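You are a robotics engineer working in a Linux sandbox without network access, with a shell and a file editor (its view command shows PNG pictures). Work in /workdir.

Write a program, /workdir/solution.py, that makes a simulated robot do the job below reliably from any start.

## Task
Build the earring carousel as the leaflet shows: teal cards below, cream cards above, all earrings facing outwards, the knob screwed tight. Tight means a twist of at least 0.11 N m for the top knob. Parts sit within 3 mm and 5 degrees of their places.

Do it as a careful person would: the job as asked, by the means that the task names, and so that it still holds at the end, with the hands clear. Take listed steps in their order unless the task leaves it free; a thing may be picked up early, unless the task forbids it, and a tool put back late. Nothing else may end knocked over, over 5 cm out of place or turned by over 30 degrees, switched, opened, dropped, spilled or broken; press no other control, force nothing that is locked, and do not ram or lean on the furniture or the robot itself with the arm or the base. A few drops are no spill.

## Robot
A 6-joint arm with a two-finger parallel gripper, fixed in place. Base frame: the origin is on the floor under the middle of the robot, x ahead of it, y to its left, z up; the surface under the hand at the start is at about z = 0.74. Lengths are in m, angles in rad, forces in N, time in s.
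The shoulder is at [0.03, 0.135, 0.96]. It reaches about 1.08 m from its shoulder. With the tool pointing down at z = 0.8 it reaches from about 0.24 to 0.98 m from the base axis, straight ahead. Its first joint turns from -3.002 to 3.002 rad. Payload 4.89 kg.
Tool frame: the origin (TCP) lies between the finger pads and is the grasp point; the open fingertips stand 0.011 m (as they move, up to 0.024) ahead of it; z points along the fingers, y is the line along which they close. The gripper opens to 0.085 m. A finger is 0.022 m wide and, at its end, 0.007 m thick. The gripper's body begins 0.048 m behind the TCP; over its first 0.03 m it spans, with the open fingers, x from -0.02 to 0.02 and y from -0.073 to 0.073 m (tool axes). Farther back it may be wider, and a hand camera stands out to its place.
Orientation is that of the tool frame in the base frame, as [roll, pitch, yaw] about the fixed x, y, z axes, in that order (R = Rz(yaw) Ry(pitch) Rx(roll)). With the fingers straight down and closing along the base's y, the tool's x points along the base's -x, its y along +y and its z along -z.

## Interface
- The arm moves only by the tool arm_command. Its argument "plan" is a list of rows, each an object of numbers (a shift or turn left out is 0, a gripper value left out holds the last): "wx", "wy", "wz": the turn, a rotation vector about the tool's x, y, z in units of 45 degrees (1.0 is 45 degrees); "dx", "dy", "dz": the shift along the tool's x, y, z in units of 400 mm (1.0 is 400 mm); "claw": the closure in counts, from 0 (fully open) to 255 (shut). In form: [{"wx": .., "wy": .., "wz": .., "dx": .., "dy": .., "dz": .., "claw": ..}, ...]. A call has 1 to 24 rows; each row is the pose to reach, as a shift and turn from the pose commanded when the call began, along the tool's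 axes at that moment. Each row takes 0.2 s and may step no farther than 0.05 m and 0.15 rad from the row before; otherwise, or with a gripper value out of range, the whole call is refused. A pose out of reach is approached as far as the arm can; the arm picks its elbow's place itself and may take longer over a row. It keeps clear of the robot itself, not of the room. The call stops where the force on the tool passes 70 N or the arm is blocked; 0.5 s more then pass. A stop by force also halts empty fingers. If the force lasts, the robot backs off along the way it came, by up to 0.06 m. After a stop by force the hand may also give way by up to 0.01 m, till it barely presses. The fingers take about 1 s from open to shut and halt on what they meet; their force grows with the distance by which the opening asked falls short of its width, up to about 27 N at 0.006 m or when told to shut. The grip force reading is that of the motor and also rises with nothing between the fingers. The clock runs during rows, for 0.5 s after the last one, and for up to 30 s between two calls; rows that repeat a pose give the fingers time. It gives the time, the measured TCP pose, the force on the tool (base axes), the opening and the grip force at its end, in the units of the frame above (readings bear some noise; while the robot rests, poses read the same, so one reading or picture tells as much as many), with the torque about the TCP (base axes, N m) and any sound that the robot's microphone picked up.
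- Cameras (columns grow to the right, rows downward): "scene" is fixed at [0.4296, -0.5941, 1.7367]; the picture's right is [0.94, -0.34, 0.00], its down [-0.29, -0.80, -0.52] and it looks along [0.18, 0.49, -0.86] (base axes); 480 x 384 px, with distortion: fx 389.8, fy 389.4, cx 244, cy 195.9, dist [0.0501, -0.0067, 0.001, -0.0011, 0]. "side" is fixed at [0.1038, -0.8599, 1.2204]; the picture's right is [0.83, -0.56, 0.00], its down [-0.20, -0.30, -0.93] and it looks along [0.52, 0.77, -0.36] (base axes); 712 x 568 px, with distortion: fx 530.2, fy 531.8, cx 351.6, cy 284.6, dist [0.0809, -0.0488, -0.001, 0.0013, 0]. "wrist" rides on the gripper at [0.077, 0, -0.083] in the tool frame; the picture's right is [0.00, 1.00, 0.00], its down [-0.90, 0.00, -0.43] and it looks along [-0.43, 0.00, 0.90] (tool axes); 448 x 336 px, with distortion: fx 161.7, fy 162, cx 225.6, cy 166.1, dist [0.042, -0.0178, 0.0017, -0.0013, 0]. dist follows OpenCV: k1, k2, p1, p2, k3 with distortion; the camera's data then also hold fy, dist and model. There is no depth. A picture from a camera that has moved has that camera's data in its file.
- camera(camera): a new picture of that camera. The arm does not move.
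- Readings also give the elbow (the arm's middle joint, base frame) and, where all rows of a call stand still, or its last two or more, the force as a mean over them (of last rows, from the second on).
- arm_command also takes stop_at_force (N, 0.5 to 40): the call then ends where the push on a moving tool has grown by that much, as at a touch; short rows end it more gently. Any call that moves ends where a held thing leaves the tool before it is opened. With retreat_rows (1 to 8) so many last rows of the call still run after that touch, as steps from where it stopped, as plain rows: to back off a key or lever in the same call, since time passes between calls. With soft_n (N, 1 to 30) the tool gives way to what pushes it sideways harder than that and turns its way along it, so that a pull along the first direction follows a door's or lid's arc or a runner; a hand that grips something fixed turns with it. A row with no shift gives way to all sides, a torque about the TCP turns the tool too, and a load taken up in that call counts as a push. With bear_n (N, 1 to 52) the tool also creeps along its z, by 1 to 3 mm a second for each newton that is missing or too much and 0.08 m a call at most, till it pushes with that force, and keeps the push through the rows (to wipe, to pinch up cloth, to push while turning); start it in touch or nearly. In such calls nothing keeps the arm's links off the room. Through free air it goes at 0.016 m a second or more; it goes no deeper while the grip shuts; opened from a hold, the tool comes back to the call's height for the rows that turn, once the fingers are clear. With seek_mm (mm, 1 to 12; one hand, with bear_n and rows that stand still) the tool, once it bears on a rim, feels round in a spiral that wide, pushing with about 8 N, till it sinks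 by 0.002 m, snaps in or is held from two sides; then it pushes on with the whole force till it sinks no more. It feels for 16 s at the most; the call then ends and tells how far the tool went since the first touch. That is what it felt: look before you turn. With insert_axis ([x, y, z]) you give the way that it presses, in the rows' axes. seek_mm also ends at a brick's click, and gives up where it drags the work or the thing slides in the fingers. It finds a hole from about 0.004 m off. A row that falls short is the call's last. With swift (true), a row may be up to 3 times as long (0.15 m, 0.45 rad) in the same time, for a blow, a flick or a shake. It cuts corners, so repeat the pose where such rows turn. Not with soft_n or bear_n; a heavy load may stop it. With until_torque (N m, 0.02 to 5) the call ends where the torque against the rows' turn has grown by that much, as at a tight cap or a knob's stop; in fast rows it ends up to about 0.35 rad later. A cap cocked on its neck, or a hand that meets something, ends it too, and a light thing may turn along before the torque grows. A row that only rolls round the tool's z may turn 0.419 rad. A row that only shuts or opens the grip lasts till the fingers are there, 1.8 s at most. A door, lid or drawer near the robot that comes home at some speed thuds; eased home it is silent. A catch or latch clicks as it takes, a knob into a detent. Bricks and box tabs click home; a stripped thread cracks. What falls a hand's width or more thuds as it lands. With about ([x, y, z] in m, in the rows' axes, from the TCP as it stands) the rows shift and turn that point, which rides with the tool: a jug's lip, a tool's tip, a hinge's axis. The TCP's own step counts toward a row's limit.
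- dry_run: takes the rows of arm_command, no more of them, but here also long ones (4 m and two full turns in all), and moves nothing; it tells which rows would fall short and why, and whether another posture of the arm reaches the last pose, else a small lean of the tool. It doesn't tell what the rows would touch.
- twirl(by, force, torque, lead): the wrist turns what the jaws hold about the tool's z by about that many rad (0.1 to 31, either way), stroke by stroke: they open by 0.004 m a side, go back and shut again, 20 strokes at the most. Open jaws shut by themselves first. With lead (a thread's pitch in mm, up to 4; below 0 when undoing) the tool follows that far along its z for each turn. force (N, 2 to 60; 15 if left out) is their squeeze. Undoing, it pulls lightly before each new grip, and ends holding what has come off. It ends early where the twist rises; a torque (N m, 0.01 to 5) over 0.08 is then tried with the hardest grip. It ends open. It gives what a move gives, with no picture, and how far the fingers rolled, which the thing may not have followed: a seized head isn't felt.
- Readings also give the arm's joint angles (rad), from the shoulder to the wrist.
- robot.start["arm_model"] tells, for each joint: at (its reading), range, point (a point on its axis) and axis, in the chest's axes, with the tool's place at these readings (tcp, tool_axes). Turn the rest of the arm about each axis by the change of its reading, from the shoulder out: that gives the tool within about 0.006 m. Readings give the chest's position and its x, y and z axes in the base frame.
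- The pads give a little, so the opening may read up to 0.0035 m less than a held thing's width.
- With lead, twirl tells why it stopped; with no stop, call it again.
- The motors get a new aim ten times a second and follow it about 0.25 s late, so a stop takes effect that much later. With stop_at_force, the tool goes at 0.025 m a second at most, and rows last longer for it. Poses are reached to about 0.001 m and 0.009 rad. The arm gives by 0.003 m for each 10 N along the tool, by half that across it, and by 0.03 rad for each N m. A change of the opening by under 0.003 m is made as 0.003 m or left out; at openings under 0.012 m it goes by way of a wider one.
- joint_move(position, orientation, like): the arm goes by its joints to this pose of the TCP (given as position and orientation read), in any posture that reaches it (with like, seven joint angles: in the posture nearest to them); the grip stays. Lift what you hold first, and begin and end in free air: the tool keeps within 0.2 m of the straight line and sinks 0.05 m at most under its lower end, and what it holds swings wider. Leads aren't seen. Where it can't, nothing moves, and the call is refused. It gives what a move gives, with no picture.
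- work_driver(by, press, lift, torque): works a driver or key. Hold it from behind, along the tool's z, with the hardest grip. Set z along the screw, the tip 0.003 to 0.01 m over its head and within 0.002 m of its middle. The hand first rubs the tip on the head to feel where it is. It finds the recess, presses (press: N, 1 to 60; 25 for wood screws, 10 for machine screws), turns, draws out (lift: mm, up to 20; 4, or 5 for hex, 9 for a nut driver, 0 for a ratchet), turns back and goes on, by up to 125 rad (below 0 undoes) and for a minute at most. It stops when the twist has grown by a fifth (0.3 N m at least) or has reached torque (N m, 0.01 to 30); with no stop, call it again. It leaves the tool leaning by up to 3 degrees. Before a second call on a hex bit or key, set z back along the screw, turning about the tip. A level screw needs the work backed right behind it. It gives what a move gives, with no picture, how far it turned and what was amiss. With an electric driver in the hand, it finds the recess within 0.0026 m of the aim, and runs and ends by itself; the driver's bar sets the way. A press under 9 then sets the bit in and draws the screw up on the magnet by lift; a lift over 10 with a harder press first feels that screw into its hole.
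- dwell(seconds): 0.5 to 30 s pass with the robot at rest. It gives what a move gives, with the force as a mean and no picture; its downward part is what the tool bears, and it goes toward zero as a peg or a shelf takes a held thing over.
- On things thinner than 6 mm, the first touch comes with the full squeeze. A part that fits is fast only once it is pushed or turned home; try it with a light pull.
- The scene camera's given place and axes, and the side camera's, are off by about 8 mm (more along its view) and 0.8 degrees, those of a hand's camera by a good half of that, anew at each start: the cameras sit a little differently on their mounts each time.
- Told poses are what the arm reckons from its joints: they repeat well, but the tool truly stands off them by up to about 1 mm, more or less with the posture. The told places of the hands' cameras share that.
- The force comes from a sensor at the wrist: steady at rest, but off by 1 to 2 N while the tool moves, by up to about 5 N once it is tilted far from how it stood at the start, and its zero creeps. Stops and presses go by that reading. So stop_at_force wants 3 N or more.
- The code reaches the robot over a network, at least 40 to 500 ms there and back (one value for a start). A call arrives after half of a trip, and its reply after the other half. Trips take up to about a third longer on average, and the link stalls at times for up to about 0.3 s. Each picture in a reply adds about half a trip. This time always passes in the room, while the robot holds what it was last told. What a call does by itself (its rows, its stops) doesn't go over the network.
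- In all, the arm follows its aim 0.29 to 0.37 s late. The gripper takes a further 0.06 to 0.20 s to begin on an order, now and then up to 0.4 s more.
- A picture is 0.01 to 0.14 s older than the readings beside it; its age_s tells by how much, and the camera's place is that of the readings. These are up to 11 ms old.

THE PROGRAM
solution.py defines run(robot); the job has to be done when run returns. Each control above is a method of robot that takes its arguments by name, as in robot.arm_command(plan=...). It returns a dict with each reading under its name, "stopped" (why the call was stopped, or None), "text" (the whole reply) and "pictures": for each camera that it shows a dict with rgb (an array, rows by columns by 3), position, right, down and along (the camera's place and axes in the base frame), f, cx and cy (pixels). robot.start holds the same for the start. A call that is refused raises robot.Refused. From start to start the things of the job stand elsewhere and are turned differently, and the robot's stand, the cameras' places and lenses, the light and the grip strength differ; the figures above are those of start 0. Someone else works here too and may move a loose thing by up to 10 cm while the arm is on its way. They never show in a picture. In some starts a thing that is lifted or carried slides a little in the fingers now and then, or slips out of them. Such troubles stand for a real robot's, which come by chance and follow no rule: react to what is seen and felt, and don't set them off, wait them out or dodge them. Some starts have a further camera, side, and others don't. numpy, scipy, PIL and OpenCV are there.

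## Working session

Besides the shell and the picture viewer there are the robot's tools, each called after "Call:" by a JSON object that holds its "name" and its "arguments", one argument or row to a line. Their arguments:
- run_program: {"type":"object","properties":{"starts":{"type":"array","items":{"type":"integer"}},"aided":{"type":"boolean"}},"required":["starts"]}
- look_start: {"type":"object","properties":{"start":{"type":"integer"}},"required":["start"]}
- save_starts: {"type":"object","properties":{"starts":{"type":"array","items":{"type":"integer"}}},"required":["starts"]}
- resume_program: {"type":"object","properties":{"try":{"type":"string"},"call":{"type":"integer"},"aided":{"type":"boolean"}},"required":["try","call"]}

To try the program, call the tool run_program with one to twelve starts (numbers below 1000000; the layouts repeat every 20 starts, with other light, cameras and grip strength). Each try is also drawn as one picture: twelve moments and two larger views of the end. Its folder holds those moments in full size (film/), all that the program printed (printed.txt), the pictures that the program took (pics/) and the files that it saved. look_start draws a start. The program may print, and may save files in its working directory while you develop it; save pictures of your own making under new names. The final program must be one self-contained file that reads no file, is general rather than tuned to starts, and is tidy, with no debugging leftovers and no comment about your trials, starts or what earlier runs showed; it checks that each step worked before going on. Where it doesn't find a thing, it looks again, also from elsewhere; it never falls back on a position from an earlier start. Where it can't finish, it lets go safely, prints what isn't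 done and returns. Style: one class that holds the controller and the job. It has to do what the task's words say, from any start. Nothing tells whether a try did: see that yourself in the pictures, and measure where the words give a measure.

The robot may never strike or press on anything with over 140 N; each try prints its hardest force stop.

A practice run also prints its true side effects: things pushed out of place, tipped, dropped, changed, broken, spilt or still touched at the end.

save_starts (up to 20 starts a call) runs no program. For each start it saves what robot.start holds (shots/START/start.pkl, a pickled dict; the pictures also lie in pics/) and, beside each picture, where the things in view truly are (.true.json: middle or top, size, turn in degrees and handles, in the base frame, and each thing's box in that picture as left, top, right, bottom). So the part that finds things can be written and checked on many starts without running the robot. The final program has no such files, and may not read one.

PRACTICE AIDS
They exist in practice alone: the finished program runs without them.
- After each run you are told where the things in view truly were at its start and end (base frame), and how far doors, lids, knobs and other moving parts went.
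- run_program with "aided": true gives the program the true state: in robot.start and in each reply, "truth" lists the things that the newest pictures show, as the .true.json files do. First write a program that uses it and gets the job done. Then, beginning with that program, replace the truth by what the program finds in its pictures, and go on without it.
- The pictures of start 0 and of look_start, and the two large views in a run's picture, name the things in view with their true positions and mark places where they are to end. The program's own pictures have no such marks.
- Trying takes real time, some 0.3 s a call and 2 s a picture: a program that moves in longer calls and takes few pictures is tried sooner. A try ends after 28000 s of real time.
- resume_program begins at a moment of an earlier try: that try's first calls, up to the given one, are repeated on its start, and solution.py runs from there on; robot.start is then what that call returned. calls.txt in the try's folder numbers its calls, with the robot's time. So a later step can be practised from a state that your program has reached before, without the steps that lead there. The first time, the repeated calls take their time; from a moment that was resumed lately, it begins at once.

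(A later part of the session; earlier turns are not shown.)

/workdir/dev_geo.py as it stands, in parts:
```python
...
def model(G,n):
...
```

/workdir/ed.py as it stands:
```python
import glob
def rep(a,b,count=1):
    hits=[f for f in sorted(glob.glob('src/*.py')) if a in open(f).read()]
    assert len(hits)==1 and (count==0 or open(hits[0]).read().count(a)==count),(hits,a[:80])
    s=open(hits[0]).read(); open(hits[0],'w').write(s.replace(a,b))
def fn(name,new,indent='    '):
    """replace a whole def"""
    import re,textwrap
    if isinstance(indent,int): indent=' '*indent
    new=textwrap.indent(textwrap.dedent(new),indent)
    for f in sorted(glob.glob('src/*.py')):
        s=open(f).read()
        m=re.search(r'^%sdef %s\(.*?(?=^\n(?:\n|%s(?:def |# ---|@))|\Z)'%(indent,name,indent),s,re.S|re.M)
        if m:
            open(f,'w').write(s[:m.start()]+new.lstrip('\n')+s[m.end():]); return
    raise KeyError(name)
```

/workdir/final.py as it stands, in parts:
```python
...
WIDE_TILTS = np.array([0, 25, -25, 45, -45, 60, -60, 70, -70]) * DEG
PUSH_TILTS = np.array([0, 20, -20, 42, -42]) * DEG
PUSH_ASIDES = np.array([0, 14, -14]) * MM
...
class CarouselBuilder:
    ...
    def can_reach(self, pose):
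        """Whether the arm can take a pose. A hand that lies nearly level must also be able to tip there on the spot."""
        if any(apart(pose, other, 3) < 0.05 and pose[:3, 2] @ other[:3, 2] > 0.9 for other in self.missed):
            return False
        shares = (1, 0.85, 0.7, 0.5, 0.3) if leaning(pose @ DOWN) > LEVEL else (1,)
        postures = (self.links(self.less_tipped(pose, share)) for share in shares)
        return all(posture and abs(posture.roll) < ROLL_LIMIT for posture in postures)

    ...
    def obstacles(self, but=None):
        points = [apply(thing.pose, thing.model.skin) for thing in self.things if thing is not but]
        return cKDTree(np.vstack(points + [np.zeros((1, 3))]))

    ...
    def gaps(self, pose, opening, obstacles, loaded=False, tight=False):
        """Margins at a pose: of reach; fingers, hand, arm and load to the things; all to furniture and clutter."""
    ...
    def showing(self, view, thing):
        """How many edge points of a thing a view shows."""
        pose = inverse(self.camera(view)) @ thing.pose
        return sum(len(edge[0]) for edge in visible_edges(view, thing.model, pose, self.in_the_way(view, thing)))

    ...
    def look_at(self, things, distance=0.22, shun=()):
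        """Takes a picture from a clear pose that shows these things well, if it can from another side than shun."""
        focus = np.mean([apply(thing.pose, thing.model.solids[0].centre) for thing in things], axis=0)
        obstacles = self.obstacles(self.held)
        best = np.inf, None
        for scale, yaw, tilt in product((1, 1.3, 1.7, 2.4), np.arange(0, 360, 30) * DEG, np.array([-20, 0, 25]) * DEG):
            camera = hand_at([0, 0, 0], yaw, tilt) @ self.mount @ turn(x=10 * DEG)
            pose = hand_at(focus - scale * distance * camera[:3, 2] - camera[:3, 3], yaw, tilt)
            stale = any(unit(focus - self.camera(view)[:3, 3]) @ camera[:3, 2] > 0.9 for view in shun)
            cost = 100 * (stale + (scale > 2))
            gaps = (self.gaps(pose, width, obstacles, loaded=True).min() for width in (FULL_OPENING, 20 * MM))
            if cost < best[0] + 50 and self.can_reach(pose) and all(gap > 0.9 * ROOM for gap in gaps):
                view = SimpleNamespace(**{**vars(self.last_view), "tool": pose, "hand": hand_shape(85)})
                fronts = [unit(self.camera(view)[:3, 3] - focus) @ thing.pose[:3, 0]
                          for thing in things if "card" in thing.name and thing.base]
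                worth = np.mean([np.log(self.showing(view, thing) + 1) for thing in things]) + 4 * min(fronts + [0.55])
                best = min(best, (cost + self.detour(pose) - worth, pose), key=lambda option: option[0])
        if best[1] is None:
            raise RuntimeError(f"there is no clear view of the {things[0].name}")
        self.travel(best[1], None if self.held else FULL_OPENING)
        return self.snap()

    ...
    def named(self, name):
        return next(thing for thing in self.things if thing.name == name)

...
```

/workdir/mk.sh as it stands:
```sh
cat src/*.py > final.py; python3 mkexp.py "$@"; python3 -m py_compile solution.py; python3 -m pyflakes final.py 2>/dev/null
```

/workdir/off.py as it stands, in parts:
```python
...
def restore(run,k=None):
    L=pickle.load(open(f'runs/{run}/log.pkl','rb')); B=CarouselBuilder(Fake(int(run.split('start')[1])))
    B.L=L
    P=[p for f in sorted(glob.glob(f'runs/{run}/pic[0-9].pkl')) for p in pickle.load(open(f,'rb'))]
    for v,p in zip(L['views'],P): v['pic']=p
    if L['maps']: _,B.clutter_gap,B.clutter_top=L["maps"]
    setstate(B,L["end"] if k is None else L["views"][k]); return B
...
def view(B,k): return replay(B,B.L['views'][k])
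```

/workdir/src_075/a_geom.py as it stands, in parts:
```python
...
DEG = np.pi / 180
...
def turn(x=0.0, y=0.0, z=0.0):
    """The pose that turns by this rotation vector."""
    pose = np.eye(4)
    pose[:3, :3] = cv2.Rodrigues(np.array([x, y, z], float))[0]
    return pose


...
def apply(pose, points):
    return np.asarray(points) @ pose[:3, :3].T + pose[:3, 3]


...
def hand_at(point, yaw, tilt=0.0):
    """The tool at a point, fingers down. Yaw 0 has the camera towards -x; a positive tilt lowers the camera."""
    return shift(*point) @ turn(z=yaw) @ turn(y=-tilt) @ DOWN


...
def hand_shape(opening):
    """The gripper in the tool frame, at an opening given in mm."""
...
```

View /workdir/v/a.png

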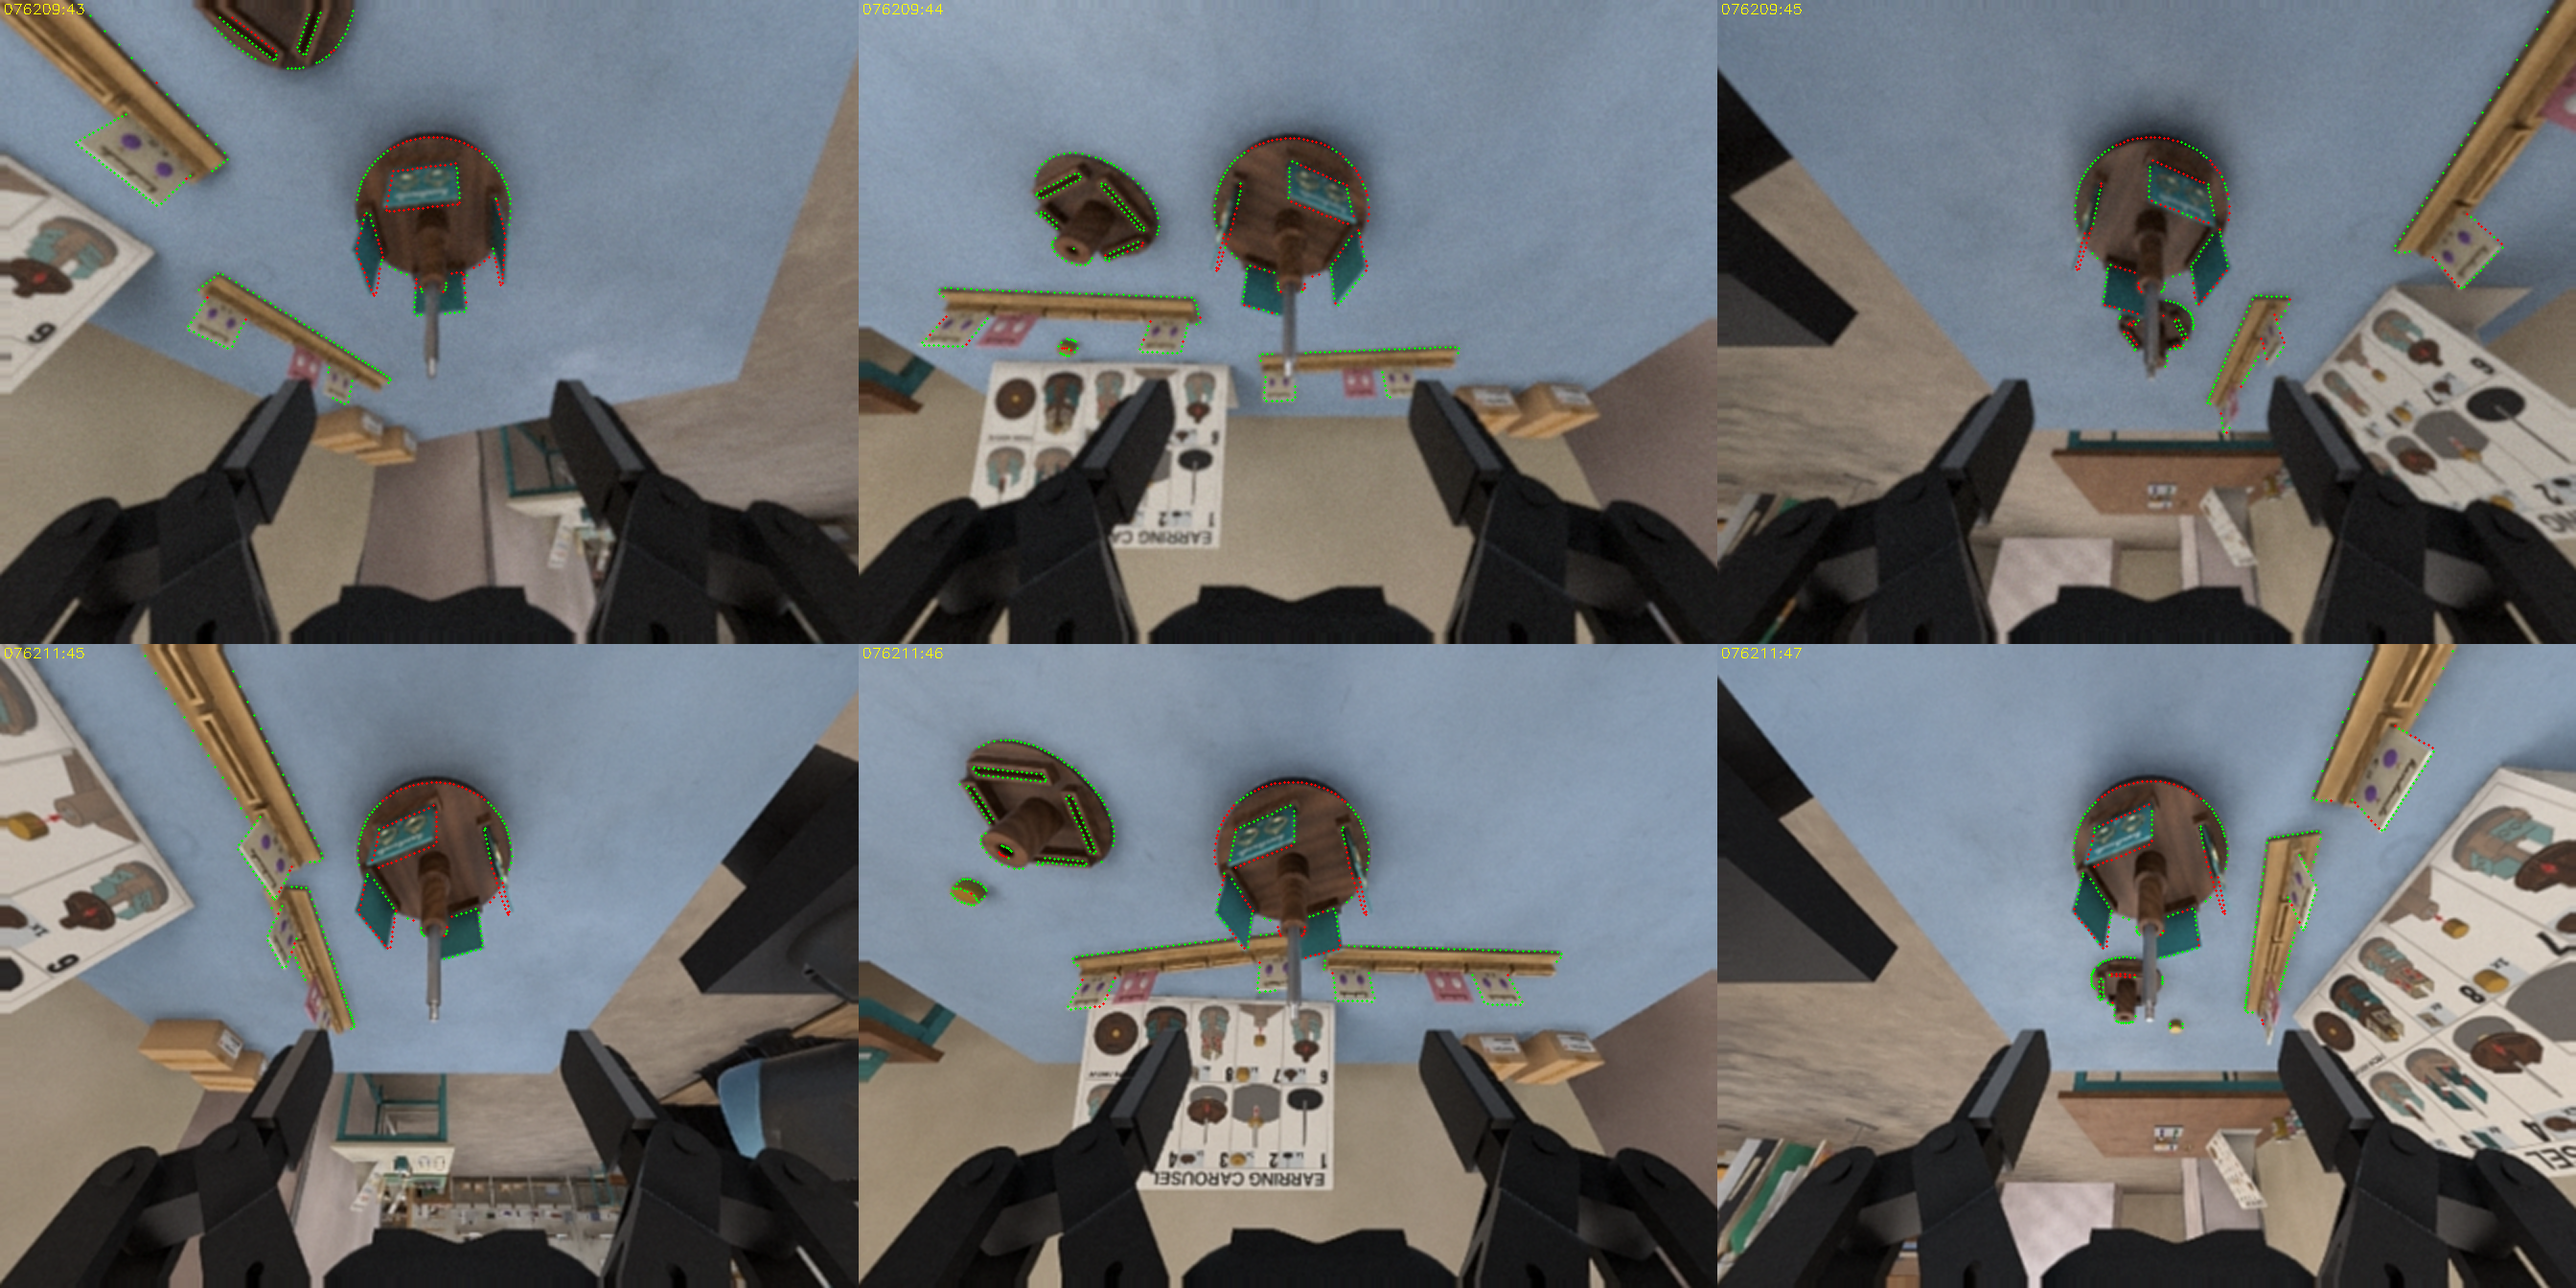

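```bash
cd /workdir; grep -n "def hand_at" -A5 src/a_geom.py; cat > t68.py <<'E'
from off import *
for run,k,name in [('076_start209',43,'spacer'),('076_start211',45,'spacer'),('076_start211',None,'knob'),('076_start211',None,'teal card'),('076_start211',None,'cream card')]:
  B=restore(run,k); v=view(B,k or len(B.L['views'])-1); t=B.named(name); B.held=None
  focus=apply(t.pose,t.model.solids[0].centre); ob=B.obstacles(); d=0.2+0.8*t.model.radius
  print(run,name)
  for tilt in -50,-40,-30,-20,0,25:
    out=[]
    for scale in 1,1.3:
      R=[]
      for yaw in np.arange(0,360,30)*DEG:
        camera=hand_at([0,0,0],yaw,tilt*DEG)@B.mount@turn(x=10*DEG)
        pose=hand_at(focus-scale*d*camera[:3,2]-camera[:3,3],yaw,tilt*DEG)
        if not B.can_reach(pose): continue
        g=[B.gaps(pose,w,ob).min()>.018 for w in (.085,.02)]
        w=SimpleNamespace(**{**vars(v),'tool':pose,'hand':hand_shape(85)})
        R.append((g[0],all(g),B.showing(w,t)))
      out.append((len(R),sum(r[0] for r in R),sum(r[1] for r in R),max([r[2] for r in R if r[0]],default=0)))
    print('  ',tilt,round(np.degrees(np.arccos(-camera[2,2]))),out)
E
python3 t68.py | sed 's/np.int64//g'
```

```text
106:def hand_at(point, yaw, tilt=0.0):
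107-    """The tool at a point, fingers down. Yaw 0 has the camera towards -x; a positive tilt lowers the camera."""
108-    return shift(*point) @ turn(z=yaw) @ turn(y=-tilt) @ DOWN
109-
110-
111-# ------------------------------------------------------------------------------------------------ shapes, sizes in mm
076_start209 spacer
   -50 35 [(8, (7), 7, 9), (6, (6), 6, 1)]
   -40 25 [(10, (10), 10, 1), (10, (10), 10, 0)]
   -30 15 [(10, (10), 10, 0), (10, (10), 10, 0)]
   -20 5 [(12, (12), 12, 0), (12, (12), 12, 0)]
   0 15 [(11, (11), 0, 0), (11, (11), 11, 0)]
   25 40 [(10, (10), 0, 17), (10, (10), 10, 7)]
076_start211 spacer
   -50 34 [(7, (5), 5, 9), (7, (5), 5, 0)]
   -40 24 [(8, (6), 6, 0), (8, (6), 6, 0)]
   -30 14 [(9, (9), 9, 0), (8, (8), 8, 0)]
   -20 4 [(11, (11), 11, 0), (11, (11), 11, 0)]
   0 16 [(11, (11), 0, 0), (11, (11), 11, 0)]
   25 41 [(11, (11), 0, 17), (11, (11), 11, 8)]
076_start211 knob
   -50 34 [(7, (5), 5, 42), (6, (6), 6, 40)]
   -40 24 [(8, (8), 8, 38), (7, (7), 7, 40)]
   -30 14 [(10, (10), 10, 36), (8, (8), 8, 36)]
   -20 4 [(11, (11), 11, 24), (11, (11), 11, 24)]
   0 16 [(11, (11), 11, 36), (11, (11), 11, 37)]
   25 41 [(11, (11), 11, 42), (11, (11), 11, 42)]
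076_start211 teal card
   -50 34 [(7, (3), 3, 30), (5, (4), 4, 21)]
   -40 24 [(9, (4), 4, 34), (9, (7), 6, 27)]
   -30 14 [(10, (3), 3, 29), (10, (10), 10, 22)]
   -20 4 [(12, (5), 5, 16), (12, (12), 12, 12)]
   0 16 [(11, (1), 1, 0), (11, (11), 11, 22)]
   25 41 [(10, (2), 2, 41), (10, (10), 10, 29)]
076_start211 cream card
   -50 34 [(7, (5), 5, 36), (5, (5), 5, 28)]
   -40 24 [(7, (7), 7, 34), (7, (7), 7, 27)]
   -30 14 [(10, (10), 10, 29), (10, (10), 10, 22)]
   -20 4 [(11, (11), 11, 26), (11, (11), 11, 20)]
   0 16 [(11, (11), 11, 30), (11, (11), 11, 22)]
   25 41 [(11, (11), 11, 39), (11, (11), 11, 27)]
```

```bash
cd /workdir; sed -i 's/for tilt in -50,-40,-30,-20,0,25:/for tilt in 25,30,35,40,45:/; s/for scale in 1,1.3:/for scale in 1,1.15,1.3:/' t68.py; python3 t68.py | sed 's/np.int64//g'; ls t6[0-2].py; cat t62.py | head -40
```

```text
076_start209 spacer
   25 40 [(10, (10), 0, 17), (10, (10), 10, 12), (10, (10), 10, 7)]
   30 45 [(10, (10), 10, 19), (10, (10), 10, 16), (10, (10), 10, 11)]
   35 50 [(10, (10), 10, 23), (10, (10), 10, 20), (10, (10), 10, 15)]
   40 55 [(10, (10), 10, 28), (10, (10), 10, 21), (10, (10), 10, 16)]
   45 60 [(10, (10), 10, 28), (9, (9), 9, 24), (9, (9), 9, 17)]
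076_start211 spacer
   25 41 [(11, (11), 0, 17), (11, (11), 11, 13), (11, (11), 11, 8)]
   30 46 [(11, (11), 11, 19), (11, (11), 11, 17), (9, (9), 9, 11)]
   35 51 [(10, (10), 10, 23), (9, (9), 9, 20), (9, (9), 9, 15)]
   40 56 [(9, (9), 9, 28), (9, (9), 9, 21), (8, (8), 8, 16)]
   45 61 [(8, (8), 8, 28), (8, (8), 8, 24), (8, (8), 8, 17)]
076_start211 knob
   25 41 [(11, (11), 11, 42), (11, (11), 11, 42), (11, (11), 11, 42)]
   30 46 [(11, (11), 11, 44), (11, (11), 11, 42), (10, (10), 10, 42)]
   35 51 [(10, (10), 10, 44), (9, (9), 9, 44), (9, (9), 9, 42)]
   40 56 [(9, (9), 9, 44), (9, (9), 9, 44), (8, (8), 8, 42)]
   45 61 [(9, (9), 9, 46), (8, (8), 8, 44), (8, (8), 8, 39)]
076_start211 teal card
   25 41 [(10, (2), 2, 41), (10, (5), 5, 33), (10, (10), 10, 29)]
   30 46 [(10, (2), 2, 43), (10, (5), 5, 34), (10, (10), 10, 31)]
   35 51 [(10, (3), 3, 31), (10, (5), 5, 36), (10, (10), 8, 31)]
   40 56 [(10, (4), 4, 35), (9, (6), 6, 31), (9, (9), 8, 27)]
   45 61 [(9, (5), 5, 35), (9, (6), 6, 31), (9, (8), 7, 28)]
076_start211 cream card
   25 41 [(11, (11), 11, 39), (11, (11), 11, 32), (11, (11), 11, 27)]
   30 46 [(11, (11), 11, 39), (11, (11), 11, 31), (11, (11), 11, 28)]
   35 51 [(11, (11), 11, 37), (11, (11), 11, 32), (10, (10), 10, 28)]
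   40 56 [(11, (11), 11, 35), (9, (9), 9, 31), (8, (8), 8, 27)]
   45 61 [(9, (9), 9, 35), (8, (8), 8, 31), (8, (8), 8, 28)]
t60.py
t61.py
t62.py
from off import *
import json
from PIL import Image
B=restore('072_start50426',22); things=B.things; B.things=[]; B.held=None
def load(p):
    j=json.load(open(p[:-3]+'json')); cam=np.eye(4); cam[:3,:3]=Rotation.from_matrix(np.c_[j['right'],j['down'],j['along']]).as_matrix(); cam[:3,3]=j['position']
    j['rgb']=np.array(Image.open(p).convert('RGB'))
    return replay(B,dict(pic=j,tool=cam@inverse(CAMERA_MOUNT),tag=p[-13:-10]))
V=[load(p) for p in sorted(glob.glob('runs/071_start50426/pics/*wrist.png'))[1:]]
pickle.dump((V,things),open('/tmp/V.pkl','wb'))
print([(v.tag,round(v.tool[2,3],2)) for v in V])
sweep=[v for v in V if v.tool[2,3]>1.1]; close=[v for v in V if int(v.tag) in(179,189,193,209,212,223,226)]
out=[]
for views in sweep, sweep+close:
    t=time.time(); standing=B.clutter_gap<0; Ls=[]
    for h in np.arange(0,0.34,0.01):
        standing=standing&(B.map_table(views,h)[0]==0); Ls.append(standing)
    Ls=np.array(Ls); print(time.time()-t)
    row=[]
    for y in -0.21,-0.25,-0.35:
        a,b=cells_of(np.array([.783,y])); im=(Ls[::-1,a-20:a+70,b]*200).astype(np.uint8); im[-1,16:25]=100; im[:,0]=255
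        row.append(cv2.resize(im,None,fx=4,fy=10,interpolation=0))
    out.append(np.hstack(row))
cv2.imwrite('v/a.png',np.vstack(out))
```

```bash
cd /workdir; cat > e15.py <<'E'
exec(open('ed.py').read())
rep('''        for scale, yaw, tilt in product((1, 1.3, 1.7, 2.4), np.arange(0, 360, 30) * DEG, np.array([-20, 0, 25]) * DEG):
''','''        for scale, yaw, tilt in product((1, 1.3, 1.7, 2.4), np.arange(0, 360, 30) * DEG, LOOK_TILTS):
''')
rep('''PUSH_TILTS = ''','''LOOK_TILTS = np.array([-20, 0, 25, 35]) * DEG
PUSH_TILTS = ''')
E
python3 e15.py; sh mk.sh "{'limit':2500,'drops':{'card':0.2,'ring':0.3,'large tier':0.3,'spacer':0.3,'small tier':0.3,'knob':0.3},'seed':11}"; sed -n '/STEP 9/,/STEP 10/p' runs/076_start208/log.txt | grep -v search | cut -c1-170 | head -16
```

```text
[227 454s] STEP 9 the small tier
[233 463s]   measure foot v [50, 51] True 242/335 move [ 0.6 -0.2  0.   0.   0.   0. ] err [-0.2 -0.8 -0.5] yaw 0.0 tilt 0
[233 463s]   measure foot v [50, 51] True 239/332 move [-0.  -0.   0.   0.   0.  -0.4] err [-0.2 -0.8 -0.5] yaw 0.0 tilt 0
[233 463s] PICK small tier tilt 0 gyaw 112.5 roll -2.0 span 0.63 gaps [20. 20. 20. 20. 20. 20. 20.]
[236 470s]   measure small tier v [52] True 154/155 move [ 0.9 -0.4  0.   0.   0.  -0. ] err [-0.2  0.1  0. ] yaw -0.4 tilt 0
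[239 473s]   measure small tier v [52, 53] True 395/406 move [-0.1  0.   0.   0.   0.  -0.1] err [-0.3  0.2  0. ] yaw -0.5 tilt 0
[244 482s] PRINT Setback at the small tier: the fingers did not close on the small tier.
[249 489s]   LOST ['small tier'] v 54
[253 499s]   LOCATED small tier at [ 748.8 -302.9   35. ] lean 0 x_up 0.00 top 0 base None err [-0.2  0.1  0. ] yaw 0.5 tilt 0
[259 515s]   measure foot v [56, 57] True 236/341 move [ 0.1  0.2  0.   0.   0.  -0. ] err [-0.2 -0.6 -0.5] yaw 0.0 tilt 0
[259 515s]   measure foot v [56, 57] True 231/337 move [ 0.   0.   0.   0.   0.  -0.1] err [-0.2 -0.6 -0.5] yaw 0.0 tilt 0
[259 515s] PICK small tier tilt 0 gyaw 90.0 roll 1.7 span 0.65 gaps [20. 20. 20. 20. 20. 20. 20.]
[262 521s]   measure small tier v [58] True 152/152 move [-0.  -0.3  0.   0.   0.  -0.1] err [0.1 0.4 0. ] yaw 0.4 tilt 0
[265 524s]   measure small tier v [58, 59] True 396/409 move [-0.1  0.   0.   0.   0.   0. ] err [0.1 0.3 0. ] yaw 0.4 tilt 0
[270 532s]   hold CHANGED 231 small tier v 60 242/259 move [ 0.1  0.1  0.  -0.  -0.3  0.1] err [ 0.3  0.3 -0.3] yaw 0.5 tilt 0
[270 532s]   picked w 0.0333 err [ 0.3  0.3 -0.3] yaw 0.5 tilt 0
```

Call:
{"name": "run_program", "arguments": {
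  "starts": [209,211,215,216,217,218,219,220,221,222],
  "aided": true
}}

```text
start 209: the program ran to its end; ended at 1211 s after 476 calls; force stops 0; side effects: none; picture: runs/077_start209/film.png
truly, at the start (base frame, m): carousel foot middle [0.607, -0.035, 0.842], turned -56.0 degrees; bearing ring middle [0.887, 0.292, 0.745], turned -19.0 degrees; spacer tube middle [0.562, 0.434, 0.767], turned -1.0 degrees; large tier middle [0.646, 0.164, 0.76], turned -97.0 degrees; earring card middle [0.893, 0.216, 0.782], turned -86.0 degrees; earring card middle [0.908, 0.013, 0.782], turned -86.0 degrees; earring card middle [0.766, -0.274, 0.782], turned -93.0 degrees; earring card middle [0.762, -0.342, 0.782], turned -93.0 degrees; small tier middle [0.613, -0.237, 0.775], turned -68.0 degrees; earring card middle [0.898, 0.149, 0.782], turned -86.0 degrees; earring card middle [0.913, -0.055, 0.782], turned -86.0 degrees; earring card middle [0.769, -0.206, 0.782], turned -93.0 degrees; earring card middle [0.756, -0.478, 0.782], turned -93.0 degrees; top knob middle [0.86, -0.406, 0.749], turned 13.0 degrees; card rack middle [0.764, -0.342, 0.751], turned -93.0 degrees; earring card middle [0.759, -0.41, 0.782], turned -93.0 degrees
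truly, at the end (base frame, m): carousel foot middle [0.607, -0.035, 0.842], turned -56.0 degrees; bearing ring middle [0.607, -0.036, 0.761], turned -24.0 degrees; spacer tube middle [0.607, -0.036, 0.834], turned -1.0 degrees; large tier middle [0.607, -0.035, 0.786], turned -112.0 degrees; earring card middle [0.551, -0.011, 0.806], turned -112.0 degrees; earring card middle [0.663, -0.057, 0.806], turned 68.0 degrees; earring card middle [0.583, -0.091, 0.806], turned -22.0 degrees; earring card middle [0.63, 0.021, 0.806], turned 158.0 degrees; small tier middle [0.607, -0.035, 0.896], turned -112.0 degrees; earring card middle [0.591, -0.075, 0.901], turned -22.0 degrees; earring card middle [0.567, -0.019, 0.901], turned -112.0 degrees; earring card middle [0.622, 0.001, 0.901], turned 158.0 degrees; earring card middle [0.646, -0.051, 0.901], turned 68.0 degrees; top knob middle [0.607, -0.035, 0.941], turned 23.0 degrees; earring card middle [0.903, 0.081, 0.782], turned -86.0 degrees; card rack middle [0.905, 0.081, 0.751], turned -86.0 degrees
Setback at the small tier: the arm stopped in row 0: the held thing left the tool.
Setback at the knob: the knob is not where it was.
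The carousel is built.

start 211: the program ran to its end; ended at 1189 s after 520 calls; force stops 0; side effects: none; picture: runs/077_start211/film.png
truly, at the start (base frame, m): carousel foot middle [0.532, -0.056, 0.842], turned 172.0 degrees; bearing ring middle [0.886, 0.09, 0.745], turned 169.0 degrees; spacer tube middle [0.885, 0.333, 0.767], turned 95.0 degrees; large tier middle [0.509, 0.149, 0.76], turned 127.0 degrees; earring card middle [0.717, 0.298, 0.782], turned -93.0 degrees; earring card middle [0.708, 0.094, 0.782], turned -93.0 degrees; earring card middle [0.692, -0.143, 0.782], turned -81.0 degrees; earring card middle [0.703, -0.211, 0.782], turned -81.0 degrees; small tier middle [0.493, -0.291, 0.775], turned 84.0 degrees; earring card middle [0.714, 0.23, 0.782], turned -93.0 degrees; earring card middle [0.705, 0.026, 0.782], turned -93.0 degrees; earring card middle [0.681, -0.076, 0.782], turned -81.0 degrees; earring card middle [0.725, -0.345, 0.782], turned -81.0 degrees; top knob middle [0.58, -0.431, 0.749], turned -57.0 degrees; earring card middle [0.711, 0.162, 0.782], turned -93.0 degrees; card rack middle [0.713, 0.162, 0.751], turned -93.0 degrees
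truly, at the end (base frame, m): carousel foot middle [0.532, -0.056, 0.842], turned 172.0 degrees; bearing ring middle [0.532, -0.057, 0.761], turned 125.0 degrees; spacer tube middle [0.533, -0.056, 0.834], turned 45.0 degrees; large tier middle [0.532, -0.056, 0.786], turned 93.0 degrees; earring card middle [0.471, -0.058, 0.806], turned -87.0 degrees; earring card middle [0.534, -0.117, 0.806], turned 3.0 degrees; earring card middle [0.529, 0.003, 0.806], turned -177.0 degrees; earring card middle [0.593, -0.053, 0.806], turned 93.0 degrees; small tier middle [0.532, -0.056, 0.896], turned 92.0 degrees; earring card middle [0.574, -0.054, 0.901], turned 92.0 degrees; earring card middle [0.53, -0.014, 0.901], turned -178.0 degrees; earring card middle [0.533, -0.098, 0.901], turned 2.0 degrees; earring card middle [0.49, -0.058, 0.901], turned -88.0 degrees; top knob middle [0.532, -0.056, 0.941], turned -28.0 degrees; card rack middle [0.704, -0.21, 0.751], turned -81.0 degrees; earring card middle [0.711, 0.162, 0.782], turned -93.0 degrees
Setback at the large tier: the arm stopped in row 0: the held thing left the tool.
Setback at the large tier: the large tier slid in the fingers.
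Setback at the small tier: the arm stopped in row 0: the held thing left the tool.
The carousel is built.

start 215: the program ran to its end; ended at 2705 s after 1066 calls; force stops 0; side effects: none; picture: runs/077_start215/film.png
truly, at the start (base frame, m): carousel foot middle [0.614, -0.073, 0.842], turned 66.0 degrees; bearing ring middle [0.696, 0.054, 0.745], turned 95.0 degrees; spacer tube middle [0.715, 0.199, 0.767], turned -159.0 degrees; large tier middle [0.582, 0.206, 0.76], turned 164.0 degrees; earring card middle [0.793, 0.336, 0.782], turned -90.0 degrees; earring card middle [0.793, 0.132, 0.782], turned -90.0 degrees; earring card middle [0.775, -0.263, 0.782], turned -91.0 degrees; earring card middle [0.774, -0.331, 0.782], turned -91.0 degrees; small tier middle [0.612, -0.286, 0.775], turned 39.0 degrees; earring card middle [0.793, 0.268, 0.782], turned -90.0 degrees; earring card middle [0.793, 0.064, 0.782], turned -90.0 degrees; earring card middle [0.777, -0.195, 0.782], turned -91.0 degrees; earring card middle [0.771, -0.467, 0.782], turned -91.0 degrees; top knob middle [0.621, -0.403, 0.749], turned 36.0 degrees
truly, at the end (base frame, m): carousel foot middle [0.614, -0.073, 0.842], turned 66.0 degrees; bearing ring middle [0.614, -0.072, 0.761], turned 51.0 degrees; spacer tube middle [0.613, -0.074, 0.834], turned -150.0 degrees; large tier middle [0.613, -0.073, 0.786], turned 159.0 degrees; earring card middle [0.557, -0.052, 0.806], turned -111.0 degrees; earring card middle [0.592, -0.13, 0.806], turned -21.0 degrees; earring card middle [0.635, -0.017, 0.806], turned 159.0 degrees; earring card middle [0.669, -0.094, 0.806], turned 69.0 degrees; small tier middle [0.614, -0.073, 0.896], turned 69.0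 degrees; earring card middle [0.794, 0.268, 0.782], turned -90.0 degrees; earring card middle [0.793, 0.064, 0.782], turned -90.0 degrees; earring card middle [0.777, -0.195, 0.782], turned -91.0 degrees; earring card middle [0.771, -0.467, 0.782], turned -91.0 degrees; top knob middle [0.615, -0.104, 0.89], turned 32.0 degrees; card rack middle [0.776, -0.331, 0.751], turned -91.0 degrees; earring card middle [0.773, -0.399, 0.782], turned -91.0 degrees
Setback at the large tier: the arm stopped in row 9: the held thing left the tool; the commanded pose is now the measured one.
Setback at teal card 2: the arm stopped in row 0: the held thing left the tool.
Setback at teal card 2: 'Dev' object has no attribute 'poked'.
Setback at the spacer: the arm stopped in row 0: the held thing left the tool.
Setback at the small tier: the arm stopped in row 0: the held thing left the tool.
Setback at the knob: the arm stopped in row 0: the held thing left the tool.
Setback at the knob: the knob is nowhere to be seen.
Setback at the knob: the knob is nowhere to be seen.
Setback at the knob: the knob is nowhere to be seen.
Setback at the knob: the knob is nowhere to be seen.
Setback at the knob: the knob is nowhere to be seen.
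Setback at the knob: the knob is nowhere to be seen.
Setback at the knob: the knob is nowhere to be seen.
Not done: the knob, cream card 1, cream card 2, cream card 3, cream card 4, the check of the cream cards, the last check of the teal cards

start 216: the program ran to its end; ended at 1103 s after 512 calls; force stops 0; side effects: none; picture: runs/077_start216/film.png
truly, at the start (base frame, m): carousel foot middle [0.697, -0.054, 0.842], turned 61.0 degrees; bearing ring middle [0.724, 0.434, 0.745], turned 31.0 degrees; spacer tube middle [0.808, 0.45, 0.767], turned 115.0 degrees; large tier middle [0.637, 0.192, 0.76], turned -122.0 degrees; earring card middle [0.874, 0.348, 0.782], turned -81.0 degrees; earring card middle [0.906, 0.147, 0.782], turned -81.0 degrees; earring card middle [0.847, -0.217, 0.782], turned -87.0 degrees; earring card middle [0.851, -0.285, 0.782], turned -87.0 degrees; small tier middle [0.726, -0.252, 0.775], turned 166.0 degrees; earring card middle [0.885, 0.281, 0.782], turned -81.0 degrees; earring card middle [0.917, 0.079, 0.782], turned -81.0 degrees; earring card middle [0.844, -0.149, 0.782], turned -87.0 degrees; earring card middle [0.858, -0.421, 0.782], turned -87.0 degrees; top knob middle [0.66, -0.383, 0.749], turned -50.0 degrees
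truly, at the end (base frame, m): carousel foot middle [0.697, -0.054, 0.842], turned 61.0 degrees; bearing ring middle [0.697, -0.053, 0.761], turned 22.0 degrees; spacer tube middle [0.697, -0.054, 0.834], turned 118.0 degrees; large tier middle [0.697, -0.054, 0.786], turned -115.0 degrees; earring card middle [0.642, -0.029, 0.806], turned -115.0 degrees; earring card middle [0.672, -0.109, 0.806], turned -25.0 degrees; earring card middle [0.723, 0.001, 0.806], turned 155.0 degrees; earring card middle [0.752, -0.079, 0.806], turned 65.0 degrees; small tier middle [0.696, -0.054, 0.896], turned 155.0 degrees; earring card middle [0.714, -0.015, 0.901], turned 155.0 degrees; earring card middle [0.734, -0.072, 0.901], turned 65.0 degrees; earring card middle [0.679, -0.093, 0.901], turned -25.0 degrees; earring card middle [0.657, -0.037, 0.901], turned -115.0 degrees; top knob middle [0.697, -0.054, 0.941], turned -46.0 degrees; card rack middle [0.853, -0.285, 0.751], turned -87.0 degrees; earring card middle [0.856, -0.353, 0.782], turned -87.0 degrees
Setback at cream card 3: the arm stopped in row 0: the held thing left the tool.
The carousel is built.

start 217: the program ran to its end; ended at 1468 s after 599 calls; force stops 0; side effects: none; picture: runs/077_start217/film.png
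truly, at the start (base frame, m): carousel foot middle [0.602, -0.095, 0.842], turned 67.0 degrees; bearing ring middle [0.879, 0.427, 0.745], turned -133.0 degrees; spacer tube middle [0.902, 0.354, 0.767], turned -171.0 degrees; large tier middle [0.563, 0.134, 0.76], turned -81.0 degrees; earring card middle [0.934, 0.237, 0.782], turned -106.0 degrees; earring card middle [0.877, 0.041, 0.782], turned -106.0 degrees; earring card middle [0.778, -0.226, 0.782], turned -91.0 degrees; earring card middle [0.777, -0.294, 0.782], turned -91.0 degrees; small tier middle [0.636, -0.288, 0.775], turned -68.0 degrees; earring card middle [0.915, 0.172, 0.782], turned -106.0 degrees; earring card middle [0.858, -0.024, 0.782], turned -106.0 degrees; earring card middle [0.78, -0.158, 0.782], turned -91.0 degrees; earring card middle [0.774, -0.43, 0.782], turned -91.0 degrees; top knob middle [0.432, -0.352, 0.749], turned 66.0 degrees
truly, at the end (base frame, m): carousel foot middle [0.602, -0.095, 0.842], turned 67.0 degrees; bearing ring middle [0.603, -0.095, 0.761], turned -96.0 degrees; spacer tube middle [0.602, -0.095, 0.834], turned -179.0 degrees; large tier middle [0.602, -0.095, 0.786], turned -113.0 degrees; earring card middle [0.546, -0.072, 0.806], turned -113.0 degrees; earring card middle [0.657, -0.116, 0.806], turned 67.0 degrees; earring card middle [0.578, -0.15, 0.806], turned -23.0 degrees; earring card middle [0.625, -0.039, 0.806], turned 157.0 degrees; small tier middle [0.602, -0.095, 0.896], turned -112.0 degrees; earring card middle [0.562, -0.079, 0.901], turned -112.0 degrees; earring card middle [0.585, -0.134, 0.901], turned -22.0 degrees; earring card middle [0.618, -0.055, 0.901], turned 158.0 degrees; earring card middle [0.641, -0.111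, 0.901], turned 68.0 degrees; top knob middle [0.602, -0.095, 0.941], turned 89.0 degrees; card rack middle [0.779, -0.294, 0.751], turned -91.0 degrees; earring card middle [0.775, -0.362, 0.782], turned -91.0 degrees
Setback at the ring: the arm stopped in row 0: the held thing left the tool.
Setback at teal card 2: the arm stopped in row 0: the held thing left the tool.
Setback at the small tier: the arm stopped in row 0: the held thing left the tool.
Setback at cream card 2: the arm stopped in row 0: the held thing left the tool.
The carousel is built.

start 218: the program ran to its end; ended at 1327 s after 592 calls; force stops 0; side effects: none; picture: runs/077_start218/film.png
truly, at the start (base frame, m): carousel foot middle [0.608, -0.186, 0.842], turned -78.0 degrees; bearing ring middle [0.64, 0.306, 0.745], turned -124.0 degrees; spacer tube middle [0.591, -0.072, 0.767], turned -1.0 degrees; large tier middle [0.543, 0.064, 0.76], turned 109.0 degrees; earring card middle [0.773, 0.221, 0.782], turned -76.0 degrees; earring card middle [0.823, 0.023, 0.782], turned -76.0 degrees; earring card middle [0.753, -0.336, 0.782], turned -89.0 degrees; earring card middle [0.754, -0.404, 0.782], turned -89.0 degrees; small tier middle [0.573, -0.485, 0.775], turned -114.0 degrees; earring card middle [0.79, 0.155, 0.782], turned -76.0 degrees; earring card middle [0.84, -0.043, 0.782], turned -76.0 degrees; earring card middle [0.751, -0.268, 0.782], turned -89.0 degrees; earring card middle [0.758, -0.54, 0.782], turned -89.0 degrees; top knob middle [0.686, -0.365, 0.749], turned -106.0 degrees; earring card middle [0.807, 0.089, 0.782], turned -76.0 degrees; card rack middle [0.809, 0.09, 0.751], turned -76.0 degrees
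truly, at the end (base frame, m): carousel foot middle [0.548, -0.163, 0.842], turned -78.0 degrees; bearing ring middle [0.548, -0.163, 0.761], turned -113.0 degrees; spacer tube middle [0.547, -0.162, 0.834], turned -1.0 degrees; large tier middle [0.548, -0.162, 0.786], turned 90.0 degrees; earring card middle [0.548, -0.223, 0.806], turned 0.0 degrees; earring card middle [0.547, -0.102, 0.806], turned -180.0 degrees; earring card middle [0.608, -0.161, 0.806], turned 90.0 degrees; earring card middle [0.487, -0.162, 0.806], turned -90.0 degrees; small tier middle [0.547, -0.163, 0.896], turned -89.0 degrees; earring card middle [0.59, -0.163, 0.901], turned 91.0 degrees; earring card middle [0.547, -0.205, 0.901], turned 1.0 degrees; earring card middle [0.546, -0.12, 0.901], turned -179.0 degrees; earring card middle [0.505, -0.164, 0.901], turned -89.0 degrees; top knob middle [0.548, -0.163, 0.941], turned -100.0 degrees; earring card middle [0.807, 0.089, 0.782], turned -76.0 degrees; card rack middle [0.809, 0.09, 0.751], turned -76.0 degrees
Setback at the ring: the arm stopped in row 0: the held thing left the tool.
Setback at the small tier: the arm stopped in row 0: the held thing left the tool.
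Setback at cream card 3: the arm stopped in row 0: the held thing left the tool.
The carousel is built.

start 219: the program ran to its end; ended at 1316 s after 513 calls; force stops 0; side effects: none; picture: runs/077_start219/film.png
truly, at the start (base frame, m): carousel foot middle [0.567, -0.231, 0.842], turned -90.0 degrees; bearing ring middle [0.813, -0.145, 0.745], turned -112.0 degrees; spacer tube middle [0.631, 0.183, 0.767], turned -129.0 degrees; large tier middle [0.498, 0.018, 0.76], turned -176.0 degrees; earring card middle [0.742, 0.18, 0.782], turned -91.0 degrees; earring card middle [0.739, -0.024, 0.782], turned -91.0 degrees; earring card middle [0.745, -0.342, 0.782], turned -77.0 degrees; earring card middle [0.761, -0.408, 0.782], turned -77.0 degrees; small tier middle [0.567, -0.459, 0.775], turned -176.0 degrees; earring card middle [0.741, 0.112, 0.782], turned -91.0 degrees; earring card middle [0.739, -0.092, 0.782], turned -91.0 degrees; earring card middle [0.73, -0.276, 0.782], turned -77.0 degrees; earring card middle [0.793, -0.541, 0.782], turned -77.0 degrees; top knob middle [0.605, -0.357, 0.749], turned 72.0 degrees; earring card middle [0.74, 0.044, 0.782], turned -91.0 degrees; card rack middle [0.742, 0.044, 0.751], turned -91.0 degrees
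truly, at the end (base frame, m): carousel foot middle [0.567, -0.231, 0.842], turned -90.0 degrees; bearing ring middle [0.567, -0.231, 0.761], turned -91.0 degrees; spacer tube middle [0.567, -0.231, 0.834], turned -131.0 degrees; large tier middle [0.567, -0.231, 0.786], turned 179.0 degrees; earring card middle [0.565, -0.292, 0.806], turned -1.0 degrees; earring card middle [0.569, -0.171, 0.806], turned 179.0 degrees; earring card middle [0.627, -0.233, 0.806], turned 89.0 degrees; earring card middle [0.506, -0.23, 0.806], turned -91.0 degrees; small tier middle [0.566, -0.231, 0.896], turned 179.0 degrees; earring card middle [0.568, -0.189, 0.901], turned 179.0 degrees; earring card middle [0.608, -0.232, 0.901], turned 89.0 degrees; earring card middle [0.566, -0.274, 0.901], turned -1.0 degrees; earring card middle [0.524, -0.231, 0.901], turned -91.0 degrees; top knob middle [0.567, -0.231, 0.941], turned 72.0 degrees; card rack middle [0.763, -0.408, 0.751], turned -77.0 degrees; earring card middle [0.74, 0.044, 0.782], turned -91.0 degrees
Setback at the knob: the arm stopped in row 0: the held thing left the tool.
Setback at cream card 4: the arm stopped in row 0: the held thing left the tool.
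The carousel is built.

start 220: the program ran to its end; ended at 1739 s after 753 calls; force stops 0; side effects: none; picture: runs/077_start220/film.png
truly, at the start (base frame, m): carousel foot middle [0.538, -0.06, 0.842], turned 79.0 degrees; bearing ring middle [0.797, 0.428, 0.745], turned 68.0 degrees; spacer tube middle [0.786, 0.105, 0.767], turned -164.0 degrees; large tier middle [0.469, 0.152, 0.76], turned -132.0 degrees; earring card middle [0.718, 0.209, 0.782], turned -94.0 degrees; earring card middle [0.705, 0.005, 0.782], turned -94.0 degrees; earring card middle [0.807, -0.246, 0.782], turned -87.0 degrees; earring card middle [0.81, -0.313, 0.782], turned -87.0 degrees; small tier middle [0.49, -0.281, 0.775], turned -128.0 degrees; earring card middle [0.713, 0.141, 0.782], turned -94.0 degrees; earring card middle [0.7, -0.063, 0.782], turned -94.0 degrees; earring card middle [0.803, -0.178, 0.782], turned -87.0 degrees; earring card middle [0.817, -0.449, 0.782], turned -87.0 degrees; top knob middle [0.694, -0.358, 0.749], turned 153.0 degrees; earring card middle [0.813, -0.381, 0.782], turned -87.0 degrees
truly, at the end (base frame, m): carousel foot middle [0.538, -0.06, 0.842], turned 79.0 degrees; bearing ring middle [0.538, -0.059, 0.761], turned 93.0 degrees; spacer tube middle [0.538, -0.06, 0.834], turned 170.0 degrees; large tier middle [0.538, -0.06, 0.786], turned -158.0 degrees; earring card middle [0.56, -0.116, 0.806], turned 22.0 degrees; earring card middle [0.481, -0.082, 0.806], turned -68.0 degrees; earring card middle [0.593, -0.039, 0.806], turned 112.0 degrees; earring card middle [0.514, -0.004, 0.806], turned -158.0 degrees; small tier middle [0.538, -0.059, 0.896], turned -158.0 degrees; earring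 card middle [0.553, -0.099, 0.901], turned 22.0 degrees; earring card middle [0.522, -0.021, 0.901], turned -158.0 degrees; earring card middle [0.578, -0.044, 0.901], turned 112.0 degrees; earring card middle [0.498, -0.075, 0.901], turned -68.0 degrees; top knob middle [0.538, -0.06, 0.941], turned 152.0 degrees; earring card middle [0.709, 0.073, 0.782], turned -94.0 degrees; card rack middle [0.711, 0.073, 0.751], turned -94.0 degrees
Setback at teal card 3: the arm stopped in row 0: the held thing left the tool.
Setback at the spacer: the arm stopped in row 0: the held thing left the tool.
Setback at cream card 2: the arm stopped in row 0: the held thing left the tool.
Setback at cream card 3: the arm stopped in row 0: the held thing left the tool.
Setback at cream card 3: 'Dev' object has no attribute 'poked'.
The carousel is built.

start 221: the program ran to its end; ended at 1470 s after 609 calls; force stops 0; side effects: none; picture: runs/077_start221/film.png
truly, at the start (base frame, m): carousel foot middle [0.522, -0.202, 0.842], turned 178.0 degrees; bearing ring middle [0.617, 0.223, 0.745], turned 160.0 degrees; spacer tube middle [0.598, 0.156, 0.767], turned -3.0 degrees; large tier middle [0.545, 0.011, 0.76], turned 19.0 degrees; earring card middle [0.684, 0.153, 0.782], turned -89.0 degrees; earring card middle [0.688, -0.051, 0.782], turned -89.0 degrees; earring card middle [0.743, -0.382, 0.782], turned -90.0 degrees; earring card middle [0.743, -0.45, 0.782], turned -90.0 degrees; small tier middle [0.613, -0.374, 0.775], turned -78.0 degrees; earring card middle [0.685, 0.085, 0.782], turned -89.0 degrees; earring card middle [0.69, -0.119, 0.782], turned -89.0 degrees; earring card middle [0.743, -0.314, 0.782], turned -90.0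 degrees; earring card middle [0.743, -0.586, 0.782], turned -90.0 degrees; top knob middle [0.594, -0.634, 0.749], turned 8.0 degrees; earring card middle [0.687, 0.017, 0.782], turned -89.0 degrees; card rack middle [0.689, 0.017, 0.751], turned -89.0 degrees
truly, at the end (base frame, m): carousel foot middle [0.522, -0.202, 0.842], turned 178.0 degrees; bearing ring middle [0.522, -0.202, 0.761], turned 135.0 degrees; spacer tube middle [0.574, -0.166, 0.783], turned -96.0 degrees; large tier middle [0.522, -0.202, 0.786], turned -6.0 degrees; earring card middle [0.582, -0.208, 0.806], turned 84.0 degrees; earring card middle [0.462, -0.196, 0.806], turned -96.0 degrees; earring card middle [0.527, -0.141, 0.806], turned 174.0 degrees; earring card middle [0.516, -0.262, 0.806], turned -6.0 degrees; small tier middle [0.613, -0.374, 0.775], turned -78.0 degrees; earring card middle [0.685, 0.085, 0.782], turned -89.0 degrees; earring card middle [0.69, -0.119, 0.782], turned -89.0 degrees; earring card middle [0.743, -0.314, 0.782], turned -90.0 degrees; earring card middle [0.743, -0.586, 0.782], turned -90.0 degrees; top knob middle [0.594, -0.634, 0.749], turned 8.0 degrees; earring card middle [0.687, 0.017, 0.782], turned -89.0 degrees; card rack middle [0.689, 0.017, 0.751], turned -89.0 degrees
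Setback at the spacer: the spacer slid in the fingers.
Setback at the spacer: the arm stopped in row 0: the held thing left the tool.
Setback at the spacer: 'Dev' object has no attribute 'poked'.
Setback at the spacer: the spacer is nowhere to be seen.
Setback at the spacer: the spacer is nowhere to be seen.
Setback at the spacer: the spacer is nowhere to be seen.
Setback at the spacer: the spacer is nowhere to be seen.
Setback at the spacer: the spacer is nowhere to be seen.
Not done: the spacer, the check of the teal cards, the small tier, the knob, cream card 1, cream card 2, cream card 3, cream card 4, the check of the cream cards, the last check of the teal cards

start 222: the program ran to its end; ended at 855 s after 331 calls; force stops 0; side effects: none; picture: runs/077_start222/film.png
truly, at the start (base frame, m): carousel foot middle [0.647, -0.149, 0.842], turned 2.0 degrees; bearing ring middle [0.723, 0.202, 0.745], turned 168.0 degrees; spacer tube middle [0.861, 0.309, 0.767], turned -126.0 degrees; large tier middle [0.653, 0.041, 0.76], turned -77.0 degrees; earring card middle [0.846, 0.191, 0.782], turned -90.0 degrees; earring card middle [0.847, -0.013, 0.782], turned -90.0 degrees; earring card middle [0.862, -0.262, 0.782], turned -89.0 degrees; earring card middle [0.864, -0.33, 0.782], turned -89.0 degrees; small tier middle [0.7, -0.381, 0.775], turned -73.0 degrees; earring card middle [0.846, 0.123, 0.782], turned -90.0 degrees; earring card middle [0.848, -0.081, 0.782], turned -90.0 degrees; earring card middle [0.861, -0.194, 0.782], turned -89.0 degrees; earring card middle [0.866, -0.466, 0.782], turned -89.0 degrees; top knob middle [0.681, -0.49, 0.749], turned 146.0 degrees; earring card middle [0.847, 0.055, 0.782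], turned -90.0 degrees; card rack middle [0.849, 0.055, 0.751], turned -90.0 degrees
truly, at the end (base frame, m): 
Setback at the large tier: the arm stopped in row 0: the held thing left the tool.
Setback at the large tier: 'Dev' object has no attribute 'poked'.
Setback at the large tier: 'Dev' object has no attribute 'poked'.
Setback at the large tier: the fingers did not close on the large tier.
Setback at the large tier: 'Dev' object has no attribute 'poked'.
Setback at the large tier: the fingers did not close on the large tier.
Setback at the large tier: the fingers did not close on the large tier.
Setback at the large tier: the fingers did not close on the large tier.
Not done: the large tier, teal card 1, teal card 2, teal card 3, teal card 4, the spacer, the check of the teal cards, the small tier, the knob, cream card 1, cream card 2, cream card 3, cream card 4, the check of the cream cards, the last check of the teal cards
```

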